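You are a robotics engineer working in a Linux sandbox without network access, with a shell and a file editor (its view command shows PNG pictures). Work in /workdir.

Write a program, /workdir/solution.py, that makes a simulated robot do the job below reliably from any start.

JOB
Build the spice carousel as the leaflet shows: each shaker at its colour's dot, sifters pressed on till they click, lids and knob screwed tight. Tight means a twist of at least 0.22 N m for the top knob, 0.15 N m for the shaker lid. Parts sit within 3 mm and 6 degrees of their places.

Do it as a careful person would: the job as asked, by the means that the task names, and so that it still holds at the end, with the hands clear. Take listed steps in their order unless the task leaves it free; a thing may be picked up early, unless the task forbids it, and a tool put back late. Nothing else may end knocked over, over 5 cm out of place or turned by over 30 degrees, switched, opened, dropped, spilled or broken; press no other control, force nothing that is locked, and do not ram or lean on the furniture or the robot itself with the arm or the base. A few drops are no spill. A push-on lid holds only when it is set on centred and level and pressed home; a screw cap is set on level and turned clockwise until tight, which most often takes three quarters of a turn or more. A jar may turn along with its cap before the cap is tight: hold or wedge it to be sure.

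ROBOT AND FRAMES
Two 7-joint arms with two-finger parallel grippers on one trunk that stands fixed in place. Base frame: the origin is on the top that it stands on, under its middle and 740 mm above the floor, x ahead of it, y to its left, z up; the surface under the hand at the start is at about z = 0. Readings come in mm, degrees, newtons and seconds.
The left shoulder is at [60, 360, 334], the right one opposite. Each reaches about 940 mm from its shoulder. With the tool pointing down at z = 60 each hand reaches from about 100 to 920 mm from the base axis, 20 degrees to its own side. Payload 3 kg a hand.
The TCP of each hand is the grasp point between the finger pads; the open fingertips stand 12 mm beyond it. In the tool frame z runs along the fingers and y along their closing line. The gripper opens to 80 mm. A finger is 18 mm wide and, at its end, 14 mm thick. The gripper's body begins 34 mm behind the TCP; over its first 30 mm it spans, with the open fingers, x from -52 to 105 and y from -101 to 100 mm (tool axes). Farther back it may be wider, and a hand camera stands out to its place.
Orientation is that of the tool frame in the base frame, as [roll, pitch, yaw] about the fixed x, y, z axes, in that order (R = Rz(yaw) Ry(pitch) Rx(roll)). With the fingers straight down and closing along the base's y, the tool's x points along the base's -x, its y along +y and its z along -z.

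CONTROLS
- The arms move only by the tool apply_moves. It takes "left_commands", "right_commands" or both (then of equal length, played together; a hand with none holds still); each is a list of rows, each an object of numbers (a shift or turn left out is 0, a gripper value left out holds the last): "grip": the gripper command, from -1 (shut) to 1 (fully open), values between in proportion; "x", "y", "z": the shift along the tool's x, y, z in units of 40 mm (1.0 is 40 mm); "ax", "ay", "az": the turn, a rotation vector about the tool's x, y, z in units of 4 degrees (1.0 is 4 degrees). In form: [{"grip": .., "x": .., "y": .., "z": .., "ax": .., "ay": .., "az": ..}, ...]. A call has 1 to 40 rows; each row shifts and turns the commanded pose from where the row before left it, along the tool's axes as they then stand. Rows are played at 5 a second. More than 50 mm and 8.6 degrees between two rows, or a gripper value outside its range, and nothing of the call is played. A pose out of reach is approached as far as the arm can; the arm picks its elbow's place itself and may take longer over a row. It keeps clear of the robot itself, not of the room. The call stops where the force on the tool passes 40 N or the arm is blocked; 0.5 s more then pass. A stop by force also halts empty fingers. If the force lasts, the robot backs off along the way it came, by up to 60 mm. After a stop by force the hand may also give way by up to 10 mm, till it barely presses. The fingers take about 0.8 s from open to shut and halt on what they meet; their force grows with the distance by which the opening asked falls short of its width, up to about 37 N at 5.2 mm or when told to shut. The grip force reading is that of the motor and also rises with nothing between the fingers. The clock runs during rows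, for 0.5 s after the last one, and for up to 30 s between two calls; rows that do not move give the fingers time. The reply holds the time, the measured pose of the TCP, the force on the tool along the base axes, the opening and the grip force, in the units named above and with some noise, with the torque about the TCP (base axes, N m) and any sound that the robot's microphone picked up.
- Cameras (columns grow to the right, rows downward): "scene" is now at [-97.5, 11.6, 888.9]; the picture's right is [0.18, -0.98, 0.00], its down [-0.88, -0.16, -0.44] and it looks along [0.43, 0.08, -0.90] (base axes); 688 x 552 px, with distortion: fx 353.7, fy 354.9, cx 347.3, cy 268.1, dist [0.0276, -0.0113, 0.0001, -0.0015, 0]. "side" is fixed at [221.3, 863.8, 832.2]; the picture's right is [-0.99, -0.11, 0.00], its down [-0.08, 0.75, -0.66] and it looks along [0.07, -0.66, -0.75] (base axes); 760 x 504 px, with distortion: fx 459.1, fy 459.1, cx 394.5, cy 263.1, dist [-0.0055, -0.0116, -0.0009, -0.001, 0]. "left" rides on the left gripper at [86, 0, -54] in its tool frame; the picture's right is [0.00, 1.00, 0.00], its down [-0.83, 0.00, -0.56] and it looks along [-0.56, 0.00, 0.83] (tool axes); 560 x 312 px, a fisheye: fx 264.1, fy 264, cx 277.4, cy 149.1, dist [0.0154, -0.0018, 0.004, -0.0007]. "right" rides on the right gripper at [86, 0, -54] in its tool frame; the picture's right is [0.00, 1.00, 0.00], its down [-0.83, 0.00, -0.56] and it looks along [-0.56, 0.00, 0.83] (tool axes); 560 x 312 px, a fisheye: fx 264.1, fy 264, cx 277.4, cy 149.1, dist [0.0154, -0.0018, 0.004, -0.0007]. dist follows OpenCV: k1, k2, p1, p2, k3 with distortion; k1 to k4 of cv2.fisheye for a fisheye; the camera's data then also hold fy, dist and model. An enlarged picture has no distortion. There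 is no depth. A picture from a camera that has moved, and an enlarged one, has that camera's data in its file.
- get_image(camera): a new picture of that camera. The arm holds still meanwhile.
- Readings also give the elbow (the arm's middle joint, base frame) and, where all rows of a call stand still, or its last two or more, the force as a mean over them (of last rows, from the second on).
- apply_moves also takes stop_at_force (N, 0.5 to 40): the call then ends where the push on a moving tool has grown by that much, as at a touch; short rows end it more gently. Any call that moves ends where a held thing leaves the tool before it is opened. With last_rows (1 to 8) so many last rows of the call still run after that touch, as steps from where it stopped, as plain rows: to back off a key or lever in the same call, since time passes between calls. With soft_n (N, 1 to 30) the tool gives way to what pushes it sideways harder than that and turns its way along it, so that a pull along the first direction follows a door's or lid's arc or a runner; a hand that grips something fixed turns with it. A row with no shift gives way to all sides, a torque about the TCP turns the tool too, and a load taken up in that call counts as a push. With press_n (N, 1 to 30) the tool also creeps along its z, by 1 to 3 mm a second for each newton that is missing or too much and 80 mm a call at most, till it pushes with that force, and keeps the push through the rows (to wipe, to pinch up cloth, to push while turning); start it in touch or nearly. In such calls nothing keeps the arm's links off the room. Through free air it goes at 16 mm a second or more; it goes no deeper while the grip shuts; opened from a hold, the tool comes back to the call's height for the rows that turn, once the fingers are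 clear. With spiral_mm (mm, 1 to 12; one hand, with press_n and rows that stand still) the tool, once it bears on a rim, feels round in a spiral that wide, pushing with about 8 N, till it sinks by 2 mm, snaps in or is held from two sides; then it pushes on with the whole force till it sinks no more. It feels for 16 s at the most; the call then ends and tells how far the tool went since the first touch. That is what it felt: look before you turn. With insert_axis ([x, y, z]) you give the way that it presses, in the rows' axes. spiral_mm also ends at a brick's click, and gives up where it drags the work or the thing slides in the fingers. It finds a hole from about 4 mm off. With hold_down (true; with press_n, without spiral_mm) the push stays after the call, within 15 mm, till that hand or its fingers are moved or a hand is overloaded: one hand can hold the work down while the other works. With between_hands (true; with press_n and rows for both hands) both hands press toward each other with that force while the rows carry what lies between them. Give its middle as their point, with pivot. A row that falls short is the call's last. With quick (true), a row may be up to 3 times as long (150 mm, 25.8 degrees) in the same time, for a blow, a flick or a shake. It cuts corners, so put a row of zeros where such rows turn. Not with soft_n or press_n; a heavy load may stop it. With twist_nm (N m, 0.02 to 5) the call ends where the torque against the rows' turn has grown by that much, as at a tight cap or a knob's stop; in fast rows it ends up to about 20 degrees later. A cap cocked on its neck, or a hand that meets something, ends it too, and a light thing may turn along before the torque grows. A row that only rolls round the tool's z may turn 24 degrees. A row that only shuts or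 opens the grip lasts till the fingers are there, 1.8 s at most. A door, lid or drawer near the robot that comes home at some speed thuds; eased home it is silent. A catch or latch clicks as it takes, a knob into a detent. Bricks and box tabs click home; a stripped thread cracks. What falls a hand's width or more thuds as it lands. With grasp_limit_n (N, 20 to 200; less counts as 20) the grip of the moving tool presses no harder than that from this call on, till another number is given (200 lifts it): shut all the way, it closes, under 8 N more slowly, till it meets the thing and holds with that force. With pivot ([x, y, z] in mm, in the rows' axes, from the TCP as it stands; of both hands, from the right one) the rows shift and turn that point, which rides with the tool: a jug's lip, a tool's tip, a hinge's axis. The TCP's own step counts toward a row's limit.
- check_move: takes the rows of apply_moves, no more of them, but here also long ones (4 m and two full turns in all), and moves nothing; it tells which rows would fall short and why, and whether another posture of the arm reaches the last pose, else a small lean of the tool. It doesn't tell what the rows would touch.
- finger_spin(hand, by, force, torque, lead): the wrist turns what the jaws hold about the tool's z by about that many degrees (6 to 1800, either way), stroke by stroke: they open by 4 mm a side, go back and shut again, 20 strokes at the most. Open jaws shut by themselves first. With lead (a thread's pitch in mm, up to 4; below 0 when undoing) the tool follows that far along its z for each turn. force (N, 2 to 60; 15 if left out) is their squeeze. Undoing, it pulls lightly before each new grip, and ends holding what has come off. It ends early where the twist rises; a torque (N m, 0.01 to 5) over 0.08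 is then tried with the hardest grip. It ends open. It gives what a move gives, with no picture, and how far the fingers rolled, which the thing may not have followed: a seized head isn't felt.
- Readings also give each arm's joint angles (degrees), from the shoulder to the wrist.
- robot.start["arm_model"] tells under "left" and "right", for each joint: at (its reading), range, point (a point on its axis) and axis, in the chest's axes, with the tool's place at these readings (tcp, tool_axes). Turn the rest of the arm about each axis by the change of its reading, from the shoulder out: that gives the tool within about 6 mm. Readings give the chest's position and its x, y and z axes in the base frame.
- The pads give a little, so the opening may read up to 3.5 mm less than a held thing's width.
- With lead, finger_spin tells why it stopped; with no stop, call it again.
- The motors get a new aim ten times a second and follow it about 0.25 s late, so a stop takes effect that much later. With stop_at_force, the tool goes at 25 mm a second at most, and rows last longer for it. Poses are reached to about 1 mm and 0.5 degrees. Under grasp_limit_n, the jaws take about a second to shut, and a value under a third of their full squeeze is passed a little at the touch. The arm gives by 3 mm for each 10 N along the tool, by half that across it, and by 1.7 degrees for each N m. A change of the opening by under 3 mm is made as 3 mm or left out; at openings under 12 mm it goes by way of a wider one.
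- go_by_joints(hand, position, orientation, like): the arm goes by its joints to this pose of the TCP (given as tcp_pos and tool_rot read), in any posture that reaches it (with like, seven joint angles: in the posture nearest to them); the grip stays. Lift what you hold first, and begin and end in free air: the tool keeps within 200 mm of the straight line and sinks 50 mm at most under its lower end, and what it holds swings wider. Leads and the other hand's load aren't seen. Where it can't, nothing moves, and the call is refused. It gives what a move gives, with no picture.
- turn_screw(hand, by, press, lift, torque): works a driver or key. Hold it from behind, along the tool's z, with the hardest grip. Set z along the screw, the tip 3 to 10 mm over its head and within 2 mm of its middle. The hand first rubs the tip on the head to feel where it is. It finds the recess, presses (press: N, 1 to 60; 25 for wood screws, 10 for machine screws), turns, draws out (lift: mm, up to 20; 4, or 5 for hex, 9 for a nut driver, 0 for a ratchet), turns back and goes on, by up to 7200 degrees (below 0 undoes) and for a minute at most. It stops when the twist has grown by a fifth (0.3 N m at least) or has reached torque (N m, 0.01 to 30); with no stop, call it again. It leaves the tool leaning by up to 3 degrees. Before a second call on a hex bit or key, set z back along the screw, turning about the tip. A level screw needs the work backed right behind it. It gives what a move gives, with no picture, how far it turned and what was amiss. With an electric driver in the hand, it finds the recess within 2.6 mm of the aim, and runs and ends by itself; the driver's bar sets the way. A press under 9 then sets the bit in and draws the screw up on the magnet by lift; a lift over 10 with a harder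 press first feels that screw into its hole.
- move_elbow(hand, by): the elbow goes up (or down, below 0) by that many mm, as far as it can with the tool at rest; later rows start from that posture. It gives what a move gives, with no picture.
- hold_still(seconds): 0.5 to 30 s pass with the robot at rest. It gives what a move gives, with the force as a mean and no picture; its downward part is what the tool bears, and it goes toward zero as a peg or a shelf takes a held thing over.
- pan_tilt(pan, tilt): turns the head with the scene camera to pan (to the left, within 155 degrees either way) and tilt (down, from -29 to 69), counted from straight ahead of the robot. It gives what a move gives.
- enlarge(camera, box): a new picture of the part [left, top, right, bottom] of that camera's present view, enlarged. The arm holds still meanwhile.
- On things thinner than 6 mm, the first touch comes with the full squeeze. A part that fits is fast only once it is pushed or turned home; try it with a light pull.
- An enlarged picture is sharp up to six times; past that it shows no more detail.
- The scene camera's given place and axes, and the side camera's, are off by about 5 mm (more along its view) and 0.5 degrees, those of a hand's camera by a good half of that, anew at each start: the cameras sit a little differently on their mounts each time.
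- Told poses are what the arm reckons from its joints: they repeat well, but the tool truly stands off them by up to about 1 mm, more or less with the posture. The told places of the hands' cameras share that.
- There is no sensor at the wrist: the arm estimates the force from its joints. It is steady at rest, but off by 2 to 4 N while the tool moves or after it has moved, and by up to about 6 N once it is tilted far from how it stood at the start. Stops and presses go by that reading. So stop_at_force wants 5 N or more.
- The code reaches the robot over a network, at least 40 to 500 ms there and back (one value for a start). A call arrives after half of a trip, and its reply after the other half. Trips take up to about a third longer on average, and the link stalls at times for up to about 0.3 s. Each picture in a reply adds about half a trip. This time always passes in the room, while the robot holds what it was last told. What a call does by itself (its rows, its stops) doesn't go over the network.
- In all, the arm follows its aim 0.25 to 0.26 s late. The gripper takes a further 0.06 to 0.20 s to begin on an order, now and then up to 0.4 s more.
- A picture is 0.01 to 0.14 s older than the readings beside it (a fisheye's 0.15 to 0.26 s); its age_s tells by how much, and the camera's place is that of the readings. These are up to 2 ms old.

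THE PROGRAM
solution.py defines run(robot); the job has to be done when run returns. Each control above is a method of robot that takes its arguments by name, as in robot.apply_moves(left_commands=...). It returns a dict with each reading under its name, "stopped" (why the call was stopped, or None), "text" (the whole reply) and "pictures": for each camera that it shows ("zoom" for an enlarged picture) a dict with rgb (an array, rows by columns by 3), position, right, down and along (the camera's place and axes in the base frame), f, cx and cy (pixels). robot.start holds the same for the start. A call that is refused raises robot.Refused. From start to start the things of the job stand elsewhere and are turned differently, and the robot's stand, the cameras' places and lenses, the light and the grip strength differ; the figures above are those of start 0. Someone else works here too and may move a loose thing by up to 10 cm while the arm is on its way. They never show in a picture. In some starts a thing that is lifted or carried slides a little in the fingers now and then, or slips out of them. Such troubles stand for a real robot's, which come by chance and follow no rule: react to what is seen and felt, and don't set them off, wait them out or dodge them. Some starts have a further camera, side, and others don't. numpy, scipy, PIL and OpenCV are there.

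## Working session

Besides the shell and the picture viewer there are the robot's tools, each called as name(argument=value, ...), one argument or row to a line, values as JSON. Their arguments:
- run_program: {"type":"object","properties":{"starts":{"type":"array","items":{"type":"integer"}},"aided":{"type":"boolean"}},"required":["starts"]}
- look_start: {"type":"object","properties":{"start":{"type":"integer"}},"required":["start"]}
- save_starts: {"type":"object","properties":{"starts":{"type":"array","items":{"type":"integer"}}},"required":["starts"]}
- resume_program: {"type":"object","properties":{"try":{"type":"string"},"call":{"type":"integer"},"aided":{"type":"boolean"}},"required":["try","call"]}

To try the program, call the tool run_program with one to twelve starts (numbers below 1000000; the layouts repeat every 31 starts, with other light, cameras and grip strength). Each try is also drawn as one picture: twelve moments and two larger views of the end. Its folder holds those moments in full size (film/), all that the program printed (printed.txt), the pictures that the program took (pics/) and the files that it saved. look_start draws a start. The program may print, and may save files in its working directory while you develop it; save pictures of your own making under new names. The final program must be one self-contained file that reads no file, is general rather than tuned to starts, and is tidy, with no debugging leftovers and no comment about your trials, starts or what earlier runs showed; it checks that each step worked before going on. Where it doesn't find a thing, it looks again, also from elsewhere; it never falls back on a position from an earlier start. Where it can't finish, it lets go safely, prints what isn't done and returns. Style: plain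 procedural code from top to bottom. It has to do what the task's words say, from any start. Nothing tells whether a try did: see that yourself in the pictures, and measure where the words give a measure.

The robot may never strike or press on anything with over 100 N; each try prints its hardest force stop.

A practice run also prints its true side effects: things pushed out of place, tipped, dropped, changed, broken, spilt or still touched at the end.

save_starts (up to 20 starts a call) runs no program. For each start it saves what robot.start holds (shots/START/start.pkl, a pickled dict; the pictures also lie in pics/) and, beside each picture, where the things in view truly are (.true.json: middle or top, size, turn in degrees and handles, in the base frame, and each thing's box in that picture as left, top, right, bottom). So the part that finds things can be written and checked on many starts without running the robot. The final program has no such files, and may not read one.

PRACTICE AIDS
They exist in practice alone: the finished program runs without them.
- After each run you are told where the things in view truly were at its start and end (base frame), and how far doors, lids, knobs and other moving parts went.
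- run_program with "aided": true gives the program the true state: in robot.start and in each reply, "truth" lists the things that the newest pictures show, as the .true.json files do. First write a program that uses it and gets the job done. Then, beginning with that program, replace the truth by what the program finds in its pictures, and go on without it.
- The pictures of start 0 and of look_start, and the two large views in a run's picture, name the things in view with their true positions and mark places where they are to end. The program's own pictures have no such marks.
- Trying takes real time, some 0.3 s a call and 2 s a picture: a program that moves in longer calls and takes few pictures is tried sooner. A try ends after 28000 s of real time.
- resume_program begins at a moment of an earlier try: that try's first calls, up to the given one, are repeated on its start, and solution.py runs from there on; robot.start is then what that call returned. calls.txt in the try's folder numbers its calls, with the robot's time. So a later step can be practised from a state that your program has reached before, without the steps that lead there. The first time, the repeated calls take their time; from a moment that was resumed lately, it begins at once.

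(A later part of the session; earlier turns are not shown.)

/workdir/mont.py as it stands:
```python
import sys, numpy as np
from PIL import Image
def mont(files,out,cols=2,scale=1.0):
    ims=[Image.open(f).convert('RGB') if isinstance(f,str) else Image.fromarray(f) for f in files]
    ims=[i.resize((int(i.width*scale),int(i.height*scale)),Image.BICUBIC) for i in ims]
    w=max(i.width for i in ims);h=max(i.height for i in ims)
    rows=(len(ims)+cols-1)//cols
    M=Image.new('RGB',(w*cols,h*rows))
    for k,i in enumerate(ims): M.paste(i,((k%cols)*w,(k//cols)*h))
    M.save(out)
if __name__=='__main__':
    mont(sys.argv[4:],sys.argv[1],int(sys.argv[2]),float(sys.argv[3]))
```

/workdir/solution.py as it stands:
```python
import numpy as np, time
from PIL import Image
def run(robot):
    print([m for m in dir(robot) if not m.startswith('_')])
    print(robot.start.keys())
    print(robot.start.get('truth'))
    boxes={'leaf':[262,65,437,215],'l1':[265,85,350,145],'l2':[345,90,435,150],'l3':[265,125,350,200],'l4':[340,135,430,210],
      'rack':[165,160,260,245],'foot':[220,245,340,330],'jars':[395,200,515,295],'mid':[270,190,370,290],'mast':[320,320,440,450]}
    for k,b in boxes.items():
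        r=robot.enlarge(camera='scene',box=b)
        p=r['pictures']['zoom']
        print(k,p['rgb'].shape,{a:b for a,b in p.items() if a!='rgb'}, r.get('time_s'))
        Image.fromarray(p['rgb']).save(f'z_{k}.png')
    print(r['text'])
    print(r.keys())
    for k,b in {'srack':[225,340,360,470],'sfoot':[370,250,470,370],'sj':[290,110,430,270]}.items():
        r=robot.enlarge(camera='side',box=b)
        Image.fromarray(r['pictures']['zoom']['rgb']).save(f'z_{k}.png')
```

View /workdir/v/a.png

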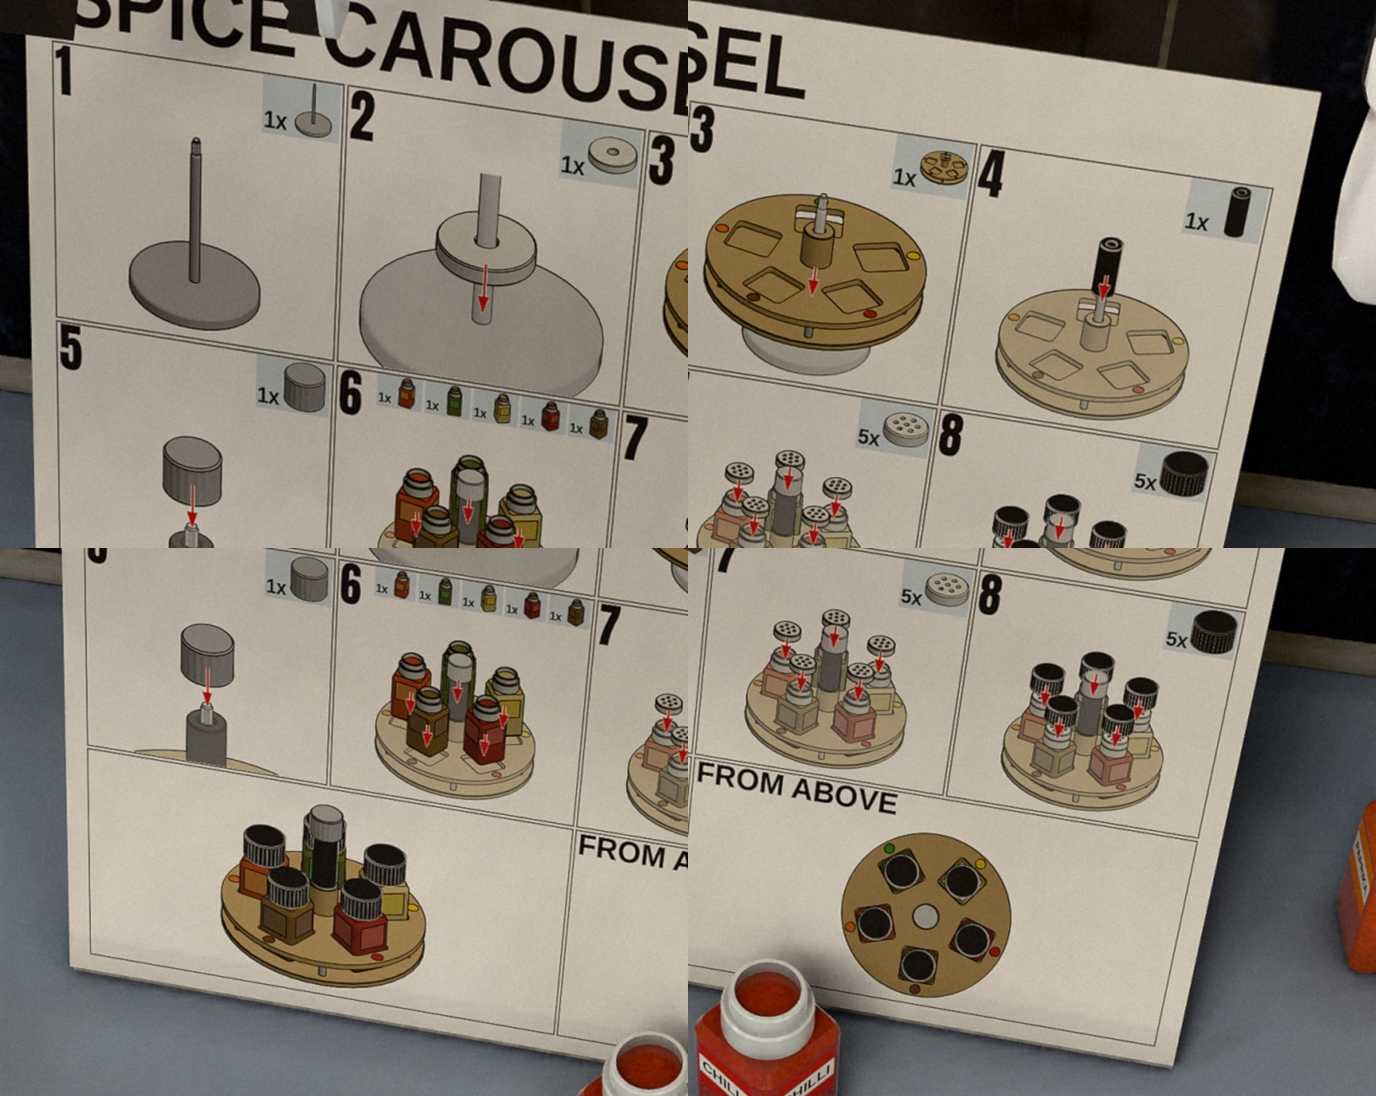

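View /workdir/v/b.png

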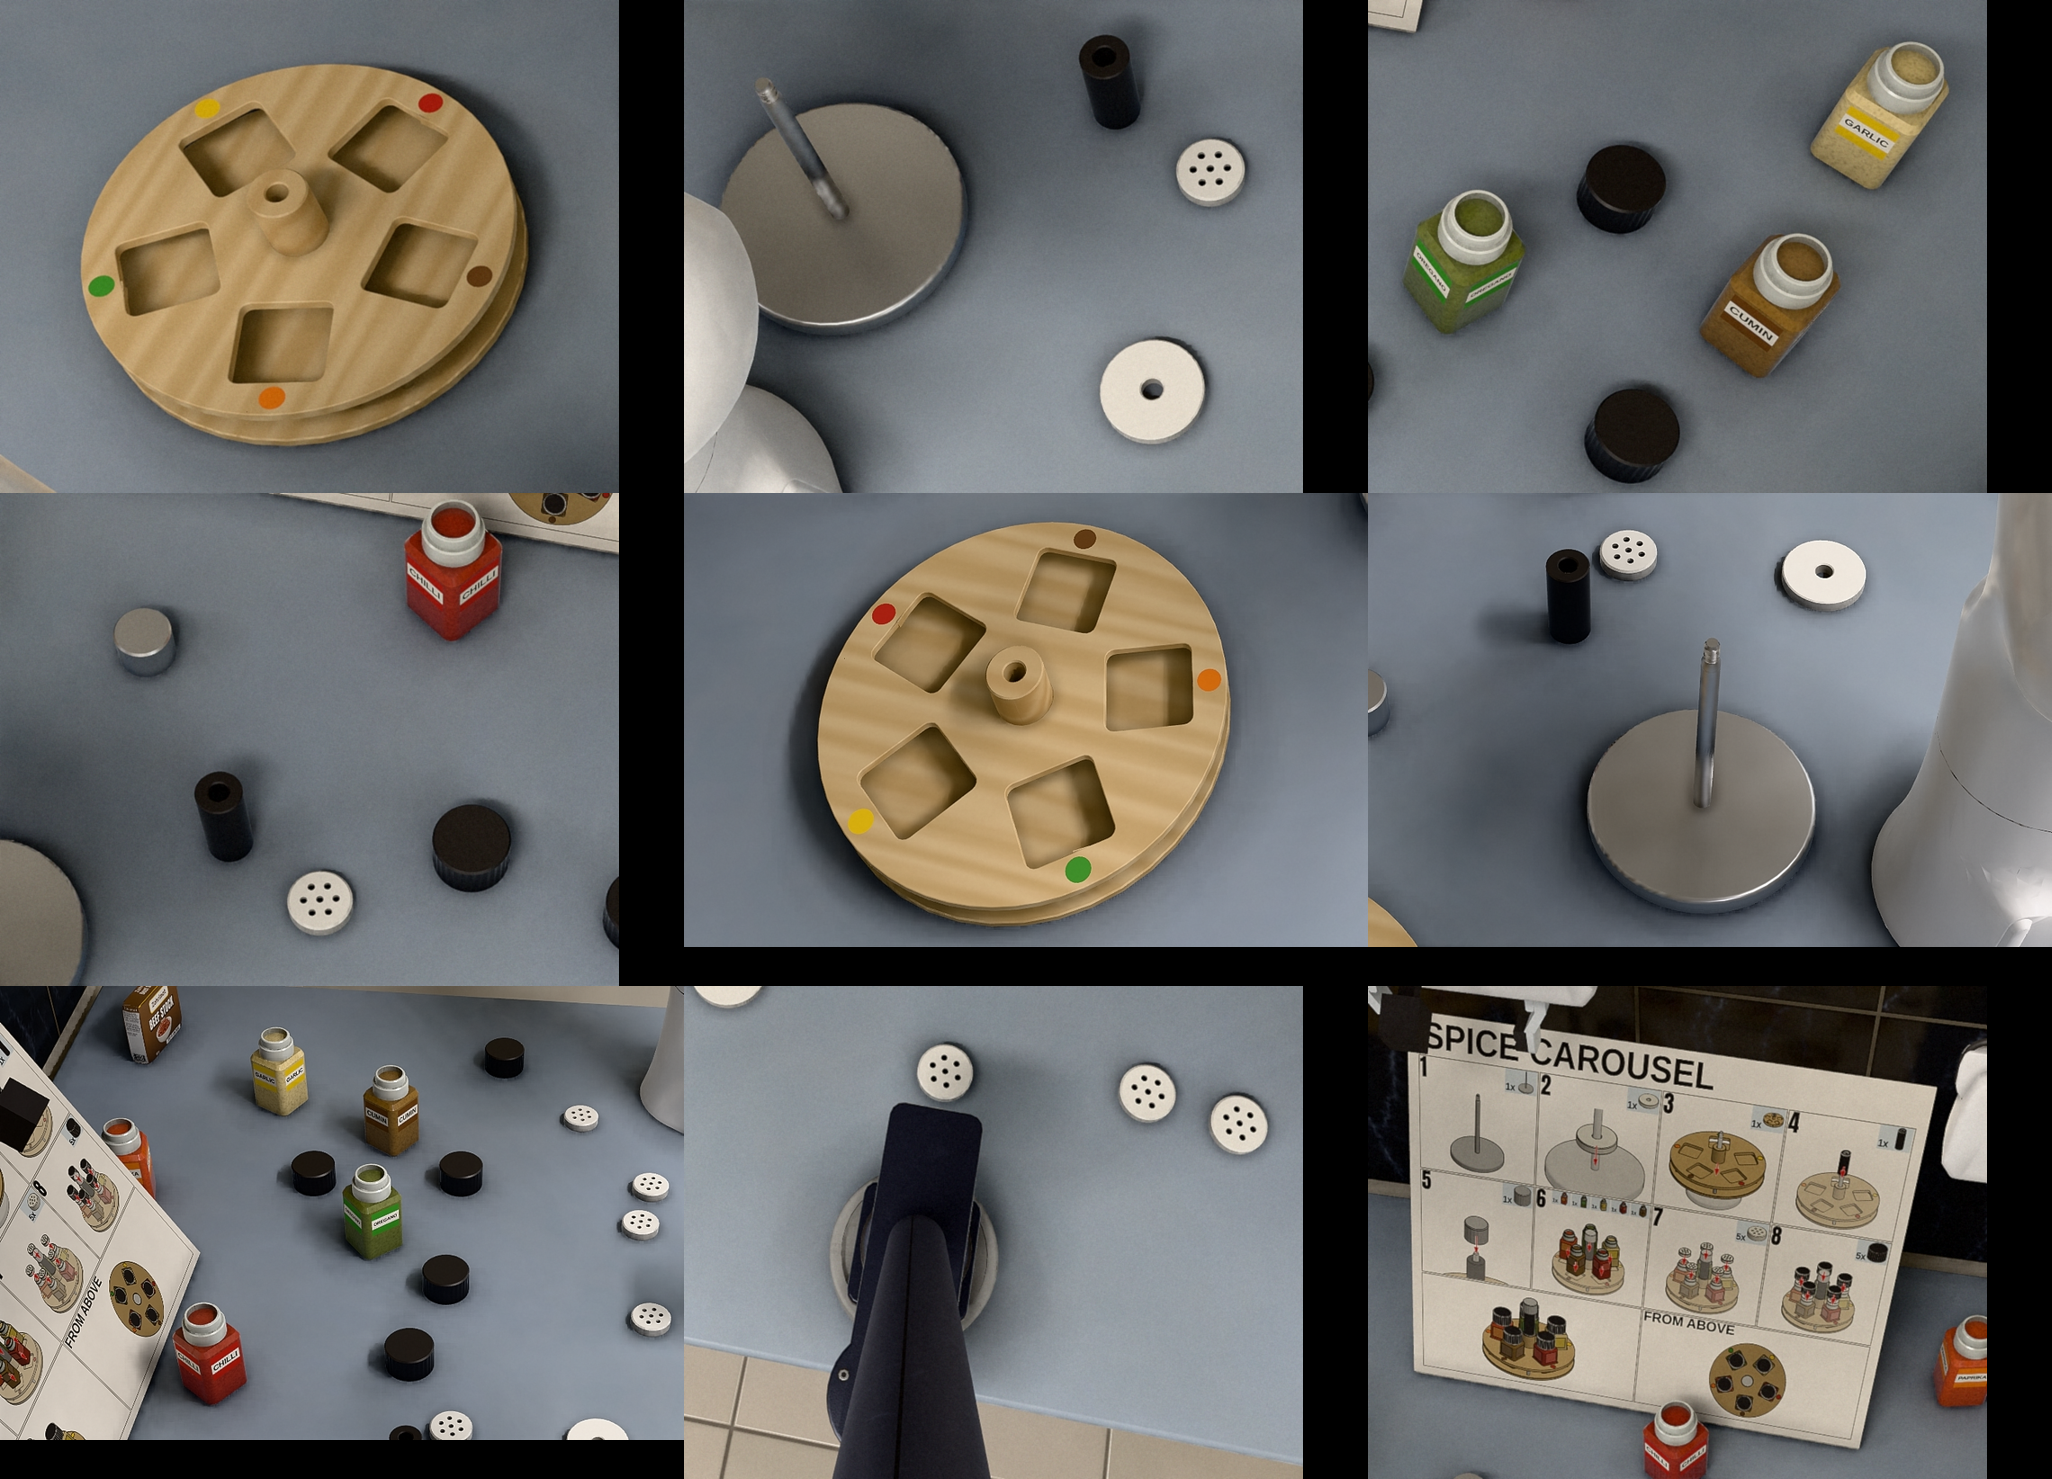

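```bash
cd /workdir; python3 -c "
import json,glob,collections,numpy as np
D=collections.defaultdict(list)
for s in range(16):
    seen={}
    for f in glob.glob(f'shots/{s}/pics/*.true.json'):
        for t in json.load(open(f))['things']:
            seen[(t['name'],tuple(t['centre']))]=t
    print(s,len(seen))
    for t in seen.values(): D[t['name']].append((s,t))
for n,l in D.items():
    print(n, set(tuple(t['size']) for s,t in l), set(tuple(t['foot_top_z']) for s,t in l), set(t['tilt'] for s,t in l))
    print('   ',' '.join(f'{s}:({t[\"centre\"][0]:.0f},{t[\"centre\"][1]:.0f})' for s,t in l))
"
```

```text
0 16
1 16
2 16
3 16
4 16
5 16
6 16
7 16
8 16
9 16
10 16
11 16
12 16
13 16
14 16
15 16
carousel foot {(128.0, 128.0, 157.0)} {(0.0, 157.0)} {0}
    0:(227,332) 1:(320,305) 2:(158,190) 3:(356,148) 4:(378,128) 5:(226,217) 6:(344,182) 7:(384,213) 8:(276,276) 9:(320,190) 10:(285,259) 11:(197,77) 12:(401,236) 13:(360,204) 14:(290,197) 15:(237,226)
glide ring {(52.0, 49.0, 9.0)} {(0.0, 9.0)} {0}
    0:(164,153) 1:(173,214) 2:(205,362) 3:(161,94) 4:(151,100) 5:(449,303) 6:(485,219) 7:(252,328) 8:(428,297) 9:(179,145) 10:(276,114) 11:(415,42) 12:(276,224) 13:(191,250) 14:(454,148) 15:(357,365)
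jar rack {(216.0, 216.0, 62.0)} {(0.0, 62.0)} {0}
    0:(448,515) 1:(327,546) 2:(270,583) 3:(256,505) 4:(274,491) 5:(208,580) 6:(395,552) 7:(374,570) 8:(372,663) 9:(344,452) 10:(316,603) 11:(299,448) 12:(413,622) 13:(379,521) 14:(296,501) 15:(395,640)
handle sleeve {(26.0, 25.0, 60.0)} {(0.0, 60.0)} {0}
    0:(317,208) 1:(476,176) 2:(399,269) 3:(227,278) 4:(260,110) 5:(354,178) 6:(281,317) 7:(505,255) 8:(407,176) 9:(187,266) 10:(99,137) 11:(318,123) 12:(258,516) 13:(434,74) 14:(466,312) 15:(114,159)
cumin shaker {(44.0, 44.0, 83.0)} {(0.0, 83.0)} {0}
    0:(389,-247) 1:(550,-127) 2:(397,-121) 3:(488,-306) 4:(519,-257) 5:(493,-175) 6:(419,-244) 7:(437,-153) 8:(442,-136) 9:(382,-223) 10:(517,-81) 11:(489,-265) 12:(396,-184) 13:(605,-166) 14:(466,-272) 15:(464,-138)
chilli shaker {(44.0, 44.0, 83.0)} {(0.0, 83.0)} {0}
    0:(498,112) 1:(430,85) 2:(402,180) 3:(460,-15) 4:(502,-15) 5:(392,106) 6:(419,-44) 7:(496,96) 8:(477,151) 9:(456,74) 10:(401,97) 11:(415,-59) 12:(393,113) 13:(347,68) 14:(421,-11) 15:(454,132)
garlic shaker {(44.0, 44.0, 83.0)} {(0.0, 83.0)} {0}
    0:(517,-303) 1:(477,-190) 2:(474,-260) 3:(441,-487) 4:(594,-331) 5:(442,-301) 6:(614,-162) 7:(351,-270) 8:(484,-290) 9:(549,-289) 10:(538,-179) 11:(590,-336) 12:(507,-267) 13:(593,-248) 14:(322,-431) 15:(299,-306)
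oregano shaker {(44.0, 44.0, 83.0)} {(0.0, 83.0)} {0}
    0:(386,-86) 1:(549,35) 2:(430,4) 3:(476,-91) 4:(485,-102) 5:(430,18) 6:(513,-50) 7:(407,77) 8:(451,33) 9:(456,-34) 10:(442,21) 11:(450,-171) 12:(384,34) 13:(477,-37) 14:(498,-52) 15:(478,20)
paprika shaker {(44.0, 44.0, 83.0)} {(0.0, 83.0)} {0}
    0:(636,-132) 1:(443,-20) 2:(482,-124) 3:(520,-181) 4:(440,-242) 5:(429,-99) 6:(500,-229) 7:(463,-61) 8:(512,-63) 9:(450,-159) 10:(428,-79) 11:(415,-253) 12:(498,-14) 13:(470,-197) 14:(488,-158) 15:(538,-63)
top knob {(34.0, 34.0, 24.0)} {(0.0, 24.0)} {0}
    0:(431,285) 1:(458,299) 2:(403,323) 3:(384,263) 4:(510,246) 5:(361,389) 6:(505,317) 7:(460,347) 8:(377,473) 9:(474,213) 10:(485,367) 11:(433,179) 12:(415,370) 13:(510,119) 14:(356,316) 15:(393,234)
sifter {(36.0, 36.0, 10.0)} {(0.0, 10.0)} {0}
    0:(287,149) 0:(120,-2) 0:(130,-133) 1:(270,154) 1:(125,70) 1:(243,-60) 2:(169,61) 2:(83,36) 2:(116,-103) 3:(249,-67) 3:(116,-12) 3:(163,-216) 4:(208,-1) 4:(290,-7) 4:(135,-68) 5:(174,84) 5:(123,8) 5:(274,-115) 6:(347,64) 6:(244,-66) 6:(155,-63) 7:(145,142) 7:(109,66) 7:(232,13) 8:(93,111) 8:(204,57) 8:(174,-21) 9:(163,62) 9:(259,-41) 9:(133,-129) 10:(192,115) 10:(151,-20) 10:(230,-24) 11:(191,-57) 11:(197,-127) 11:(205,-206) 12:(113,28) 12:(183,118) 12:(264,-70) 13:(259,14) 13:(98,-6) 13:(179,-153) 14:(114,122) 14:(205,-66) 14:(221,-178) 15:(221,97) 15:(158,53) 15:(212,-13)
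shaker lid {(44.0, 44.0, 24.0)} {(0.0, 25.0)} {0}
    0:(331,72) 0:(310,-28) 0:(459,-170) 1:(384,151) 1:(331,62) 1:(354,-5) 2:(371,88) 2:(261,37) 2:(362,-49) 3:(317,-30) 3:(404,-162) 3:(327,-109) 4:(430,-5) 4:(391,-95) 4:(368,-182) 5:(300,43) 5:(352,-59) 5:(287,-45) 6:(438,65) 6:(411,-121) 6:(334,-86) 7:(246,177) 7:(224,95) 7:(354,2) 8:(157,161) 8:(312,113) 8:(287,-29) 9:(336,29) 9:(361,-50) 9:(330,-123) 10:(363,26) 10:(357,-44) 10:(340,-111) 11:(316,-39) 11:(362,-143) 11:(348,-265) 12:(268,114) 12:(283,31) 12:(331,-63) 13:(340,-3) 13:(288,-79) 13:(382,-156) 14:(335,30) 14:(321,-58) 14:(407,-184) 15:(350,88) 15:(321,23) 15:(357,-69)
```

View /workdir/v/g2.png

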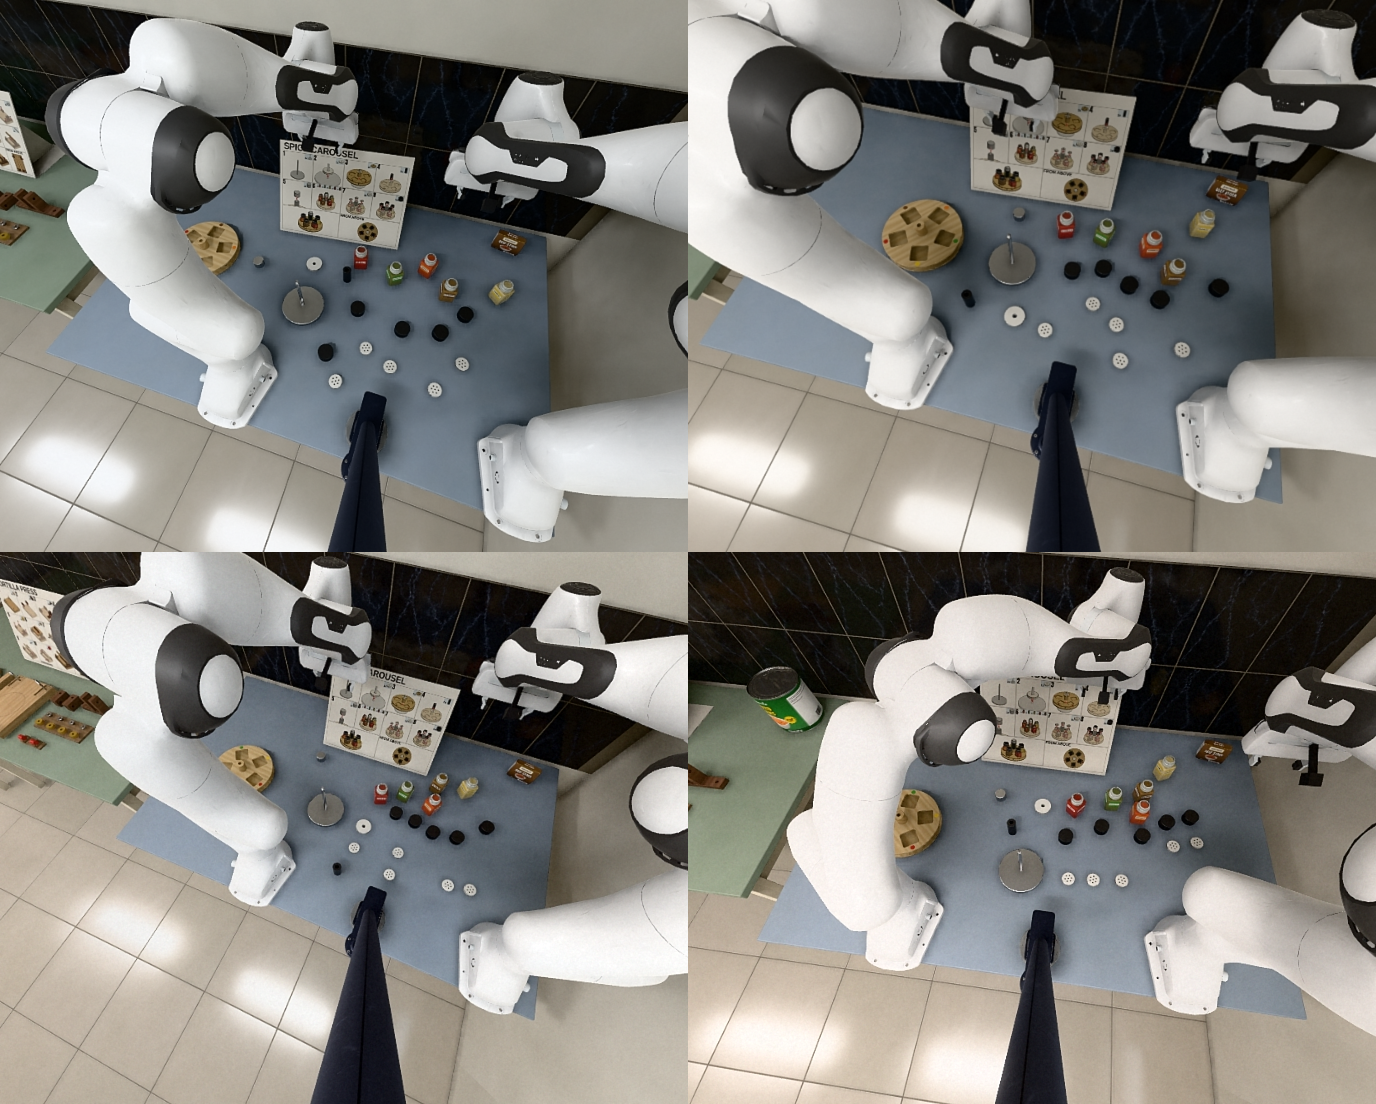

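View /workdir/v/g3.png

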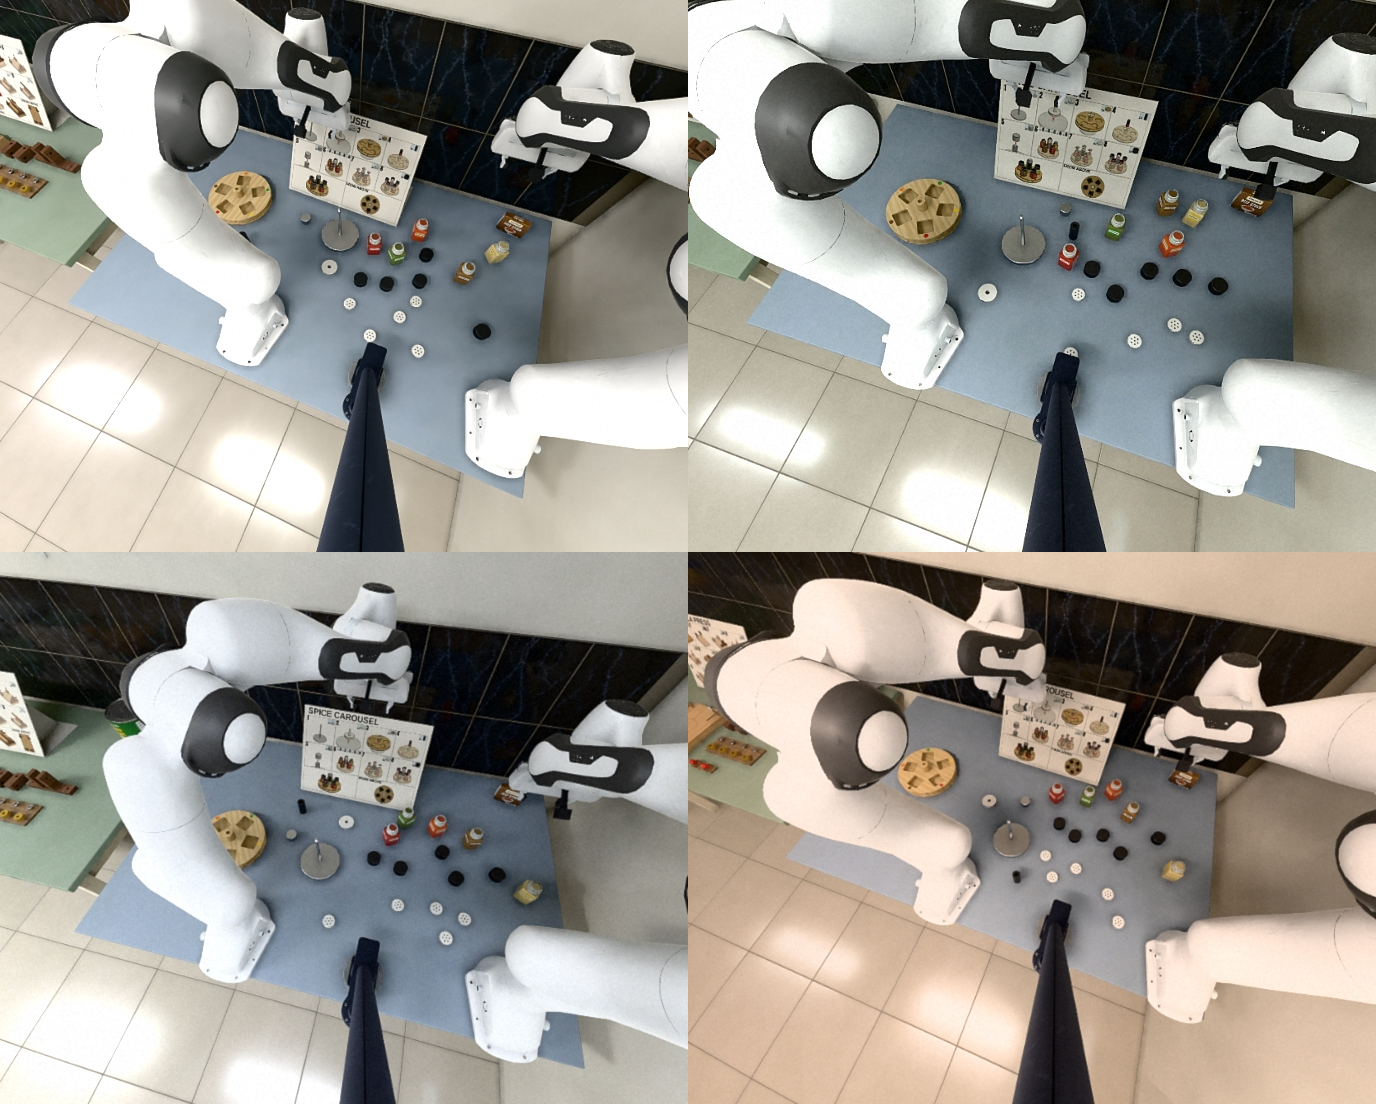

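```bash
cd /workdir; mkdir -p dev; cat > dev/base0.py <<'EOF'
import numpy as np, time, cv2, pickle
from PIL import Image
from scipy.spatial.transform import Rotation as Rot
S={}
def upd(r):
    for k,v in r.items(): S[k]=v
    return r
def pose(h):
    return np.array(S[h+'_tcp_pos'],float), Rot.from_euler('xyz',S[h+'_tool_rot'],degrees=True).as_matrix()
def down(cam_az, tilt=0):
    a=np.radians(cam_az)
    x=np.array([np.cos(a),np.sin(a),0]); z=np.array([0,0,-1.]); y=np.cross(z,x)
    return np.c_[x,y,z]@Rot.from_euler('y',tilt,degrees=True).as_matrix()
def rows_to(p0,R0,p1,R1,step=40,ang=8,grip=None):
    rv=Rot.from_matrix(R0.T@R1).as_rotvec()
    n=int(max(1,np.ceil(np.linalg.norm(p1-p0)/step),np.ceil(np.degrees(np.linalg.norm(rv))/ang)))
    rows=[];R=R0
    for i in range(n):
        d=R.T@((p1-p0)/n)/40; a=np.degrees(rv)/n/4
        row=dict(x=d[0],y=d[1],z=d[2],ax=a[0],ay=a[1],az=a[2])
        if grip is not None: row['grip']=grip
        rows.append({k:float(v) for k,v in row.items()})
        R=R@Rot.from_rotvec(rv/n).as_matrix()
    return rows
def go(robot,h,p,R=None,step=40,grip=None,**kw):
    p0,R0=pose(h)
    if R is None: R=R0
    rows=rows_to(p0,R0,np.array(p,float),R,step,grip=grip)
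    for i in range(0,len(rows),40):
        r=upd(robot.apply_moves(**{h+'_commands':rows[i:i+40]},**kw))
    return r
def brief(h,tag=''):
    print(tag,'t',S['time_s'],S[h+'_tcp_pos'],S[h+'_tool_rot'],'F',S[h+'_wrist_force'],'M',S[h+'_moment'],'gap',S[h+'_finger_gap'],S[h+'_grasp_force'],'q',S[h+'_joint angles'],'stop',S['stopped'])
def save(name,r,cam):
    p=r['pictures'][cam]
    Image.fromarray(p['rgb']).save(name+'.png')
    pickle.dump(p,open(name+'.pkl','wb'))
    return p
EOF
cat dev/base0.py > solution.py; cat >> solution.py <<'EOF'
def run(robot):
    upd(robot.start)
    t=time.time()
    r=go(robot,'right',[400,-150,300],down(180))
    print(time.time()-t, list(r.get('pictures',{}))); print(r['text'])
    t=time.time()
    r=go(robot,'left',[400,250,300],down(180))
    print(time.time()-t, list(r.get('pictures',{}))); brief('left')
    t=time.time()
    r=robot.get_image(camera='left'); print(time.time()-t, r['text'], list(r.keys()))
    save('l0',r,'left')
    t=time.time()
    r=robot.enlarge(camera='left',box=[180,50,380,200]); print(time.time()-t, r['text'],{a:b for a,b in r['pictures']['zoom'].items() if a!='rgb'},r['pictures']['zoom']['rgb'].shape)
    save('l1',r,'zoom')
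    r=robot.enlarge(camera='left',box=[0,0,560,312]); print({a:b for a,b in r['pictures']['zoom'].items() if a!='rgb'},r['pictures']['zoom']['rgb'].shape)
    save('l2',r,'zoom')
    r=robot.enlarge(camera='left',box=[140,160,420,312]); print({a:b for a,b in r['pictures']['zoom'].items() if a!='rgb'},r['pictures']['zoom']['rgb'].shape)
    save('l3',r,'zoom')
    t=time.time()
    r=robot.check_move(left_commands=[dict(x=8.0,z=3)]); print(time.time()-t, r)
    r=robot.check_move(left_commands=[dict(x=8.5,y=-6,z=5)]); print(time.time()-t, r)
    # look at the right hand with the left camera
    r=go(robot,'right',[400,-50,250],down(180))
    r=go(robot,'left',[400,330,330],down(180))
    r=go(robot,'left',[400,330,330],down(90)); brief('left')
    r=go(robot,'left',[400,280,260],down(90,-45)); brief('left')
    save('h0',robot.get_image(camera='left'),'left')
    save('h1',robot.enlarge(camera='left',box=[130,20,430,230]),'zoom')
    save('h2',robot.get_image(camera='side'),'side')
    r=go(robot,'right',[400,-50,250],down(90)); brief('right')
    save('h3',robot.enlarge(camera='left',box=[130,20,430,230]),'zoom')
    r=go(robot,'right',[400,-50,250],down(180),grip=-1); brief('right')
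    r=go(robot,'right',[400,-50,250],down(270),grip=-1); brief('right')
    save('h4',robot.enlarge(camera='left',box=[130,20,430,230]),'zoom')
    t=time.time()
    r=robot.hold_still(seconds=10); print(time.time()-t); print(r['text'])
EOF
```

```text
(no output)
```

run_program(
  starts=[0],
)

```text
start 0: the program ran to its end; ended at 34 s after 21 calls; force stops 0; side effects: none; picture: runs/003_start0/film.png
truly, at the start (base frame, mm): carousel foot middle [227.0, 332.0, 79.0], turned 83.0 degrees; glide ring middle [164.0, 153.0, 5.0], turned 142.0 degrees; jar rack middle [448.0, 515.0, 31.0], turned -6.0 degrees; handle sleeve middle [317.0, 208.0, 30.0], turned -165.0 degrees; cumin shaker middle [389.0, -247.0, 42.0], turned -124.0 degrees; chilli shaker middle [498.0, 112.0, 42.0], turned -37.0 degrees; garlic shaker middle [517.0, -303.0, 42.0], turned -119.0 degrees; oregano shaker middle [386.0, -86.0, 42.0], turned 131.0 degrees; paprika shaker middle [636.0, -132.0, 42.0], turned -167.0 degrees; top knob middle [431.0, 285.0, 12.0], turned -143.0 degrees; sifter middle [287.0, 149.0, 5.0], turned 104.0 degrees; shaker lid middle [331.0, 72.0, 12.0], turned 147.0 degrees; sifter middle [120.0, -2.0, 5.0], turned -167.0 degrees; shaker lid middle [310.0, -28.0, 12.0], turned -169.0 degrees; sifter middle [130.0, -133.0, 5.0], turned -99.0 degrees; shaker lid middle [459.0, -170.0, 12.0], turned 154.0 degrees
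truly, at the end (base frame, mm): carousel foot middle [227.0, 332.0, 79.0], turned 83.0 degrees; glide ring middle [164.0, 153.0, 5.0], turned 142.0 degrees; jar rack middle [448.0, 515.0, 31.0], turned -6.0 degrees; handle sleeve middle [317.0, 208.0, 30.0], turned -165.0 degrees; cumin shaker middle [389.0, -247.0, 42.0], turned -124.0 degrees; chilli shaker middle [498.0, 112.0, 42.0], turned -37.0 degrees; garlic shaker middle [517.0, -303.0, 42.0], turned -119.0 degrees; oregano shaker middle [386.0, -86.0, 42.0], turned 131.0 degrees; paprika shaker middle [636.0, -132.0, 42.0], turned -167.0 degrees; top knob middle [431.0, 285.0, 12.0], turned -143.0 degrees; sifter middle [287.0, 149.0, 5.0], turned 104.0 degrees; shaker lid middle [331.0, 72.0, 12.0], turned 147.0 degrees; sifter middle [120.0, -2.0, 5.0], turned -167.0 degrees; shaker lid middle [310.0, -28.0, 12.0], turned -169.0 degrees; sifter middle [130.0, -133.0, 5.0], turned -99.0 degrees; shaker lid middle [459.0, -170.0, 12.0], turned 154.0 degrees
 1: the arm would meet the robot's body; short by 188.0 mm and 0.0 degrees; no clear posture reaches the last pose from here)", 'left hand would fall short': "row 1 (row 1: the arm would meet the robot's body; short by 188.0 mm and 0.0 degrees; no clear posture reaches the last pose from here)", 'pictures': {}}
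0.5214569568634033 {'stopped': None, 'text': "left hand would fall short: row 1 (row 1: the arm would meet the robot's body; short by 42.0 mm and 0.0 degrees; no clear posture reaches the last pose from here; it does with the tool turned by [-30.0, 0.0, 0.0] degrees about the base axes)", 'left hand would fall short': "row 1 (row 1: the arm would meet the robot's body; short by 42.0 mm and 0.0 degrees; no clear posture reaches the last pose from here; it does with the tool turned by [-30.0, 0.0, 0.0] degrees about the base axes)", 'pictures': {}}
 t 10.8 [401.0, 329.1, 330.3] [-180.0, 0.1, 89.7] F [0.6, 2.2, 0.7] M [-0.23, 0.0, -0.08] gap 80.0 0.0 q [23.7, -39.0, -17.1, 153.7, -11.8, 64.5, -75.0] stop None
 t 12.6 [399.4, 280.3, 259.2] [180.0, 44.7, 90.3] F [-1.6, 2.1, 2.1] M [0.11, -0.24, 0.05] gap 80.0 0.1 q [43.1, -39.5, -50.5, 163.3, 21.5, 46.2, -104.9] stop None
 t 16.9 [401.4, -49.9, 249.8] [-179.7, -0.1, 90.2] F [-1.3, -2.7, -0.5] M [0.38, -0.34, 0.03] gap 80.0 0.1 q [-18.6, -16.4, 60.4, 140.6, 19.3, 49.4, 117.7] stop None
 t 20.3 [400.0, -49.9, 249.7] [-179.9, 0.1, -179.8] F [-1.9, -1.3, 1.6] M [0.19, -0.31, 0.06] gap 0.0 28.1 q [-3.3, -12.0, 45.6, 141.4, 11.4, 47.7, 33.7] stop None
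 t 23.3 [399.9, -49.8, 250.2] [-180.0, 0.0, -90.4] F [-1.1, -1.7, -1.1] M [0.09, -0.05, -0.09] gap 0.0 28.4 q [8.3, -10.2, 34.0, 141.4, 7.8, 47.3, -53.0] stop None
4.245490789413452
time_s: 34.3
left_tcp_pos: [399.6, 280.5, 259.5]
left_tool_rot: [-180.0, 44.6, 90.3]
left_wrist_force: [-1.5, 1.9, 2.1]
left_mean force: [-1.58, 1.82, 2.16]
left_moment: [0.11, -0.24, 0.04]
left_finger_gap: 80.0
left_grasp_force: 0.1
left_joint angles: [43.1, -39.5, -50.3, 163.3, 21.4, 46.2, -104.8]
left_elbow: [-14.0, 515.8, 610.9]
right_tcp_pos: [399.9, -49.9, 250.2]
right_tool_rot: [-180.0, 0.0, -90.6]
right_wrist_force: [-1.1, -1.7, -1.3]
right_mean force: [-1.09, -1.75, -1.24]
right_moment: [0.1, -0.06, -0.11]
right_finger_gap: 0.0
right_grasp_force: 27.8
right_joint angles: [8.3, -10.3, 34.0, 141.4, 7.8, 47.3, -52.8]
right_elbow: [64.1, -313.1, 657.1]
chest position: [-0.0, -0.0, 334.0]
chest axes: [[1.0, 0.0, 0.0], [0.0, 1.0, 0.0], [0.0, 0.0, 1.0]]
head pan, tilt: [10.4, 63.9]
```

```bash
cd /workdir; d=$(ls -d runs/* | tail -1); cat $d/printed.txt; cat $d/calls.txt; ls $d/pics
```

```text
0.6877179145812988 []
time_s: 1.4
left_tcp_pos: [610.9, 286.7, 337.1]
left_tool_rot: [-179.9, 0.0, -179.9]
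left_wrist_force: [1.3, -0.2, 0.8]
left_moment: [0.06, 0.15, 0.03]
left_finger_gap: 80.0
left_grasp_force: 0.1
left_joint angles: [4.3, 1.2, 3.3, 116.3, 0.0, 62.4, 7.7]
left_elbow: [148.1, 349.1, 648.0]
right_tcp_pos: [399.7, -149.8, 300.2]
right_tool_rot: [-180.0, 0.2, 180.0]
right_wrist_force: [2.7, -1.5, 1.4]
right_moment: [0.25, 0.19, 0.0]
right_finger_gap: 80.0
right_grasp_force: 0.1
right_joint angles: [22.0, -24.2, 9.5, 148.3, 4.6, 55.5, 28.1]
right_elbow: [3.0, -367.9, 655.8]
right joints allow a turn about the tool's z of: [130.0, -290.0]
chest position: [-0.0, -0.0, 334.0]
chest axes: [[1.0, -0.0001, 0.0], [0.0001, 1.0, 0.0], [0.0, 0.0, 1.0]]
head pan, tilt: [10.4, 63.9]
0.8138391971588135 []
 t 3.3 [399.7, 249.8, 299.7] [180.0, 0.3, -179.9] F [1.3, 0.6, 0.8] M [0.15, -0.07, -0.13] gap 80.0 0.1 q [9.8, -32.6, 8.1, 155.2, 5.1, 57.1, 14.0] stop None
0.6670880317687988 taken ['stopped', 'text', 'taken', 'pictures']
0.5781614780426025 2.54 times; it has an f, cx and cy of its own {'position': array([312.6, 249. , 353.7]), 'right': array([-5.e-04,  1.e+00,  7.e-04]), 'down': array([0.8261, 0.    , 0.5636]), 'along': array([ 5.636e-01,  7.000e-04, -8.261e-01]), 'f': 671.7, 'cx': 271.7, 'cy': 350.1, 'age_s': 0.187} (560, 560, 3)
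{'position': array([312.6, 249. , 353.8]), 'right': array([-6.e-04,  1.e+00,  7.e-04]), 'down': array([8.260e-01, 1.000e-04, 5.636e-01]), 'along': array([ 0.5636,  0.0009, -0.826 ]), 'f': 130.5, 'cx': 279.8, 'cy': 279.8, 'age_s': 0.185} (560, 560, 3)
{'position': array([312.6, 249. , 353.8]), 'right': array([-5.e-04,  1.e+00,  8.e-04]), 'down': array([ 0.826 , -0.    ,  0.5636]), 'along': array([ 0.5636,  0.0009, -0.826 ]), 'f': 413.1, 'cx': 273.3, 'cy': 107.5, 'age_s': 0.17} (560, 560, 3)
0.28162217140197754 {'stopped': None, 'text': "left hand would fall short: row 1 (row 1: the arm would meet the robot's body; short by 188.0 mm and 0.0 degrees; no clear posture reaches the last pose from here)", 'left hand would fall short': "row 1 (row 1: the arm would meet the robot's body; short by 188.0 mm and 0.0 degrees; no clear posture reaches the last pose from here)", 'pictures': {}}
0.5214569568634033 {'stopped': None, 'text': "left hand would fall short: row 1 (row 1: the arm would meet the robot's body; short by 42.0 mm and 0.0 degrees; no clear posture reaches the last pose from here; it does with the tool turned by [-30.0, 0.0, 0.0] degrees about the base axes)", 'left hand would fall short': "row 1 (row 1: the arm would meet the robot's body; short by 42.0 mm and 0.0 degrees; no clear posture reaches the last pose from here; it does with the tool turned by [-30.0, 0.0, 0.0] degrees about the base axes)", 'pictures': {}}
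 t 10.8 [401.0, 329.1, 330.3] [-180.0, 0.1, 89.7] F [0.6, 2.2, 0.7] M [-0.23, 0.0, -0.08] gap 80.0 0.0 q [23.7, -39.0, -17.1, 153.7, -11.8, 64.5, -75.0] stop None
 t 12.6 [399.4, 280.3, 259.2] [180.0, 44.7, 90.3] F [-1.6, 2.1, 2.1] M [0.11, -0.24, 0.05] gap 80.0 0.1 q [43.1, -39.5, -50.5, 163.3, 21.5, 46.2, -104.9] stop None
 t 16.9 [401.4, -49.9, 249.8] [-179.7, -0.1, 90.2] F [-1.3, -2.7, -0.5] M [0.38, -0.34, 0.03] gap 80.0 0.1 q [-18.6, -16.4, 60.4, 140.6, 19.3, 49.4, 117.7] stop None
 t 20.3 [400.0, -49.9, 249.7] [-179.9, 0.1, -179.8] F [-1.9, -1.3, 1.6] M [0.19, -0.31, 0.06] gap 0.0 28.1 q [-3.3, -12.0, 45.6, 141.4, 11.4, 47.7, 33.7] stop None
 t 23.3 [399.9, -49.8, 250.2] [-180.0, 0.0, -90.4] F [-1.1, -1.7, -1.1] M [0.09, -0.05, -0.09] gap 0.0 28.4 q [8.3, -10.2, 34.0, 141.4, 7.8, 47.3, -53.0] stop None
4.245490789413452
time_s: 34.3
left_tcp_pos: [399.6, 280.5, 259.5]
left_tool_rot: [-180.0, 44.6, 90.3]
left_wrist_force: [-1.5, 1.9, 2.1]
left_mean force: [-1.58, 1.82, 2.16]
left_moment: [0.11, -0.24, 0.04]
left_finger_gap: 80.0
left_grasp_force: 0.1
left_joint angles: [43.1, -39.5, -50.3, 163.3, 21.4, 46.2, -104.8]
left_elbow: [-14.0, 515.8, 610.9]
right_tcp_pos: [399.9, -49.9, 250.2]
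right_tool_rot: [-180.0, 0.0, -90.6]
right_wrist_force: [-1.1, -1.7, -1.3]
right_mean force: [-1.09, -1.75, -1.24]
right_moment: [0.1, -0.06, -0.11]
right_finger_gap: 0.0
right_grasp_force: 27.8
right_joint angles: [8.3, -10.3, 34.0, 141.4, 7.8, 47.3, -52.8]
right_elbow: [64.1, -313.1, 657.1]
chest position: [-0.0, -0.0, 334.0]
chest axes: [[1.0, 0.0, 0.0], [0.0, 1.0, 0.0], [0.0, 0.0, 1.0]]
head pan, tilt: [10.4, 63.9]
1 1.4 s apply_moves
2 3.3 s apply_moves
3 3.4 s get_image
4 3.7 s enlarge
5 4.1 s enlarge
6 4.6 s enlarge
7 5.0 s check_move
8 5.1 s check_move
9 6.5 s apply_moves
10 7.7 s apply_moves
11 10.8 s apply_moves
12 12.6 s apply_moves
13 12.7 s get_image
14 13.0 s enlarge
15 13.4 s get_image
16 16.9 s apply_moves
17 17.0 s enlarge
18 20.3 s apply_moves
19 23.3 s apply_moves
20 23.5 s enlarge
21 34.3 s hold_still
000_left.json
000_left.png
000_right.json
000_right.png
000_scene.json
000_scene.png
000_side.json
000_side.png
003_left.json
003_left.png
004_zoom.json
004_zoom.png
005_zoom.json
005_zoom.png
006_zoom.json
006_zoom.png
015_left.json
015_left.png
016_zoom.json
016_zoom.png
017_side.json
017_side.png
020_zoom.json
020_zoom.png
024_zoom.json
024_zoom.png
```

```bash
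cd /workdir/runs/003_start0; python3 ../../mont.py ../../v/a.png 3 1.1 l0.png l1.png l2.png l3.png h0.png h1.png h3.png h4.png h2.png
```

```text
(no output)
```

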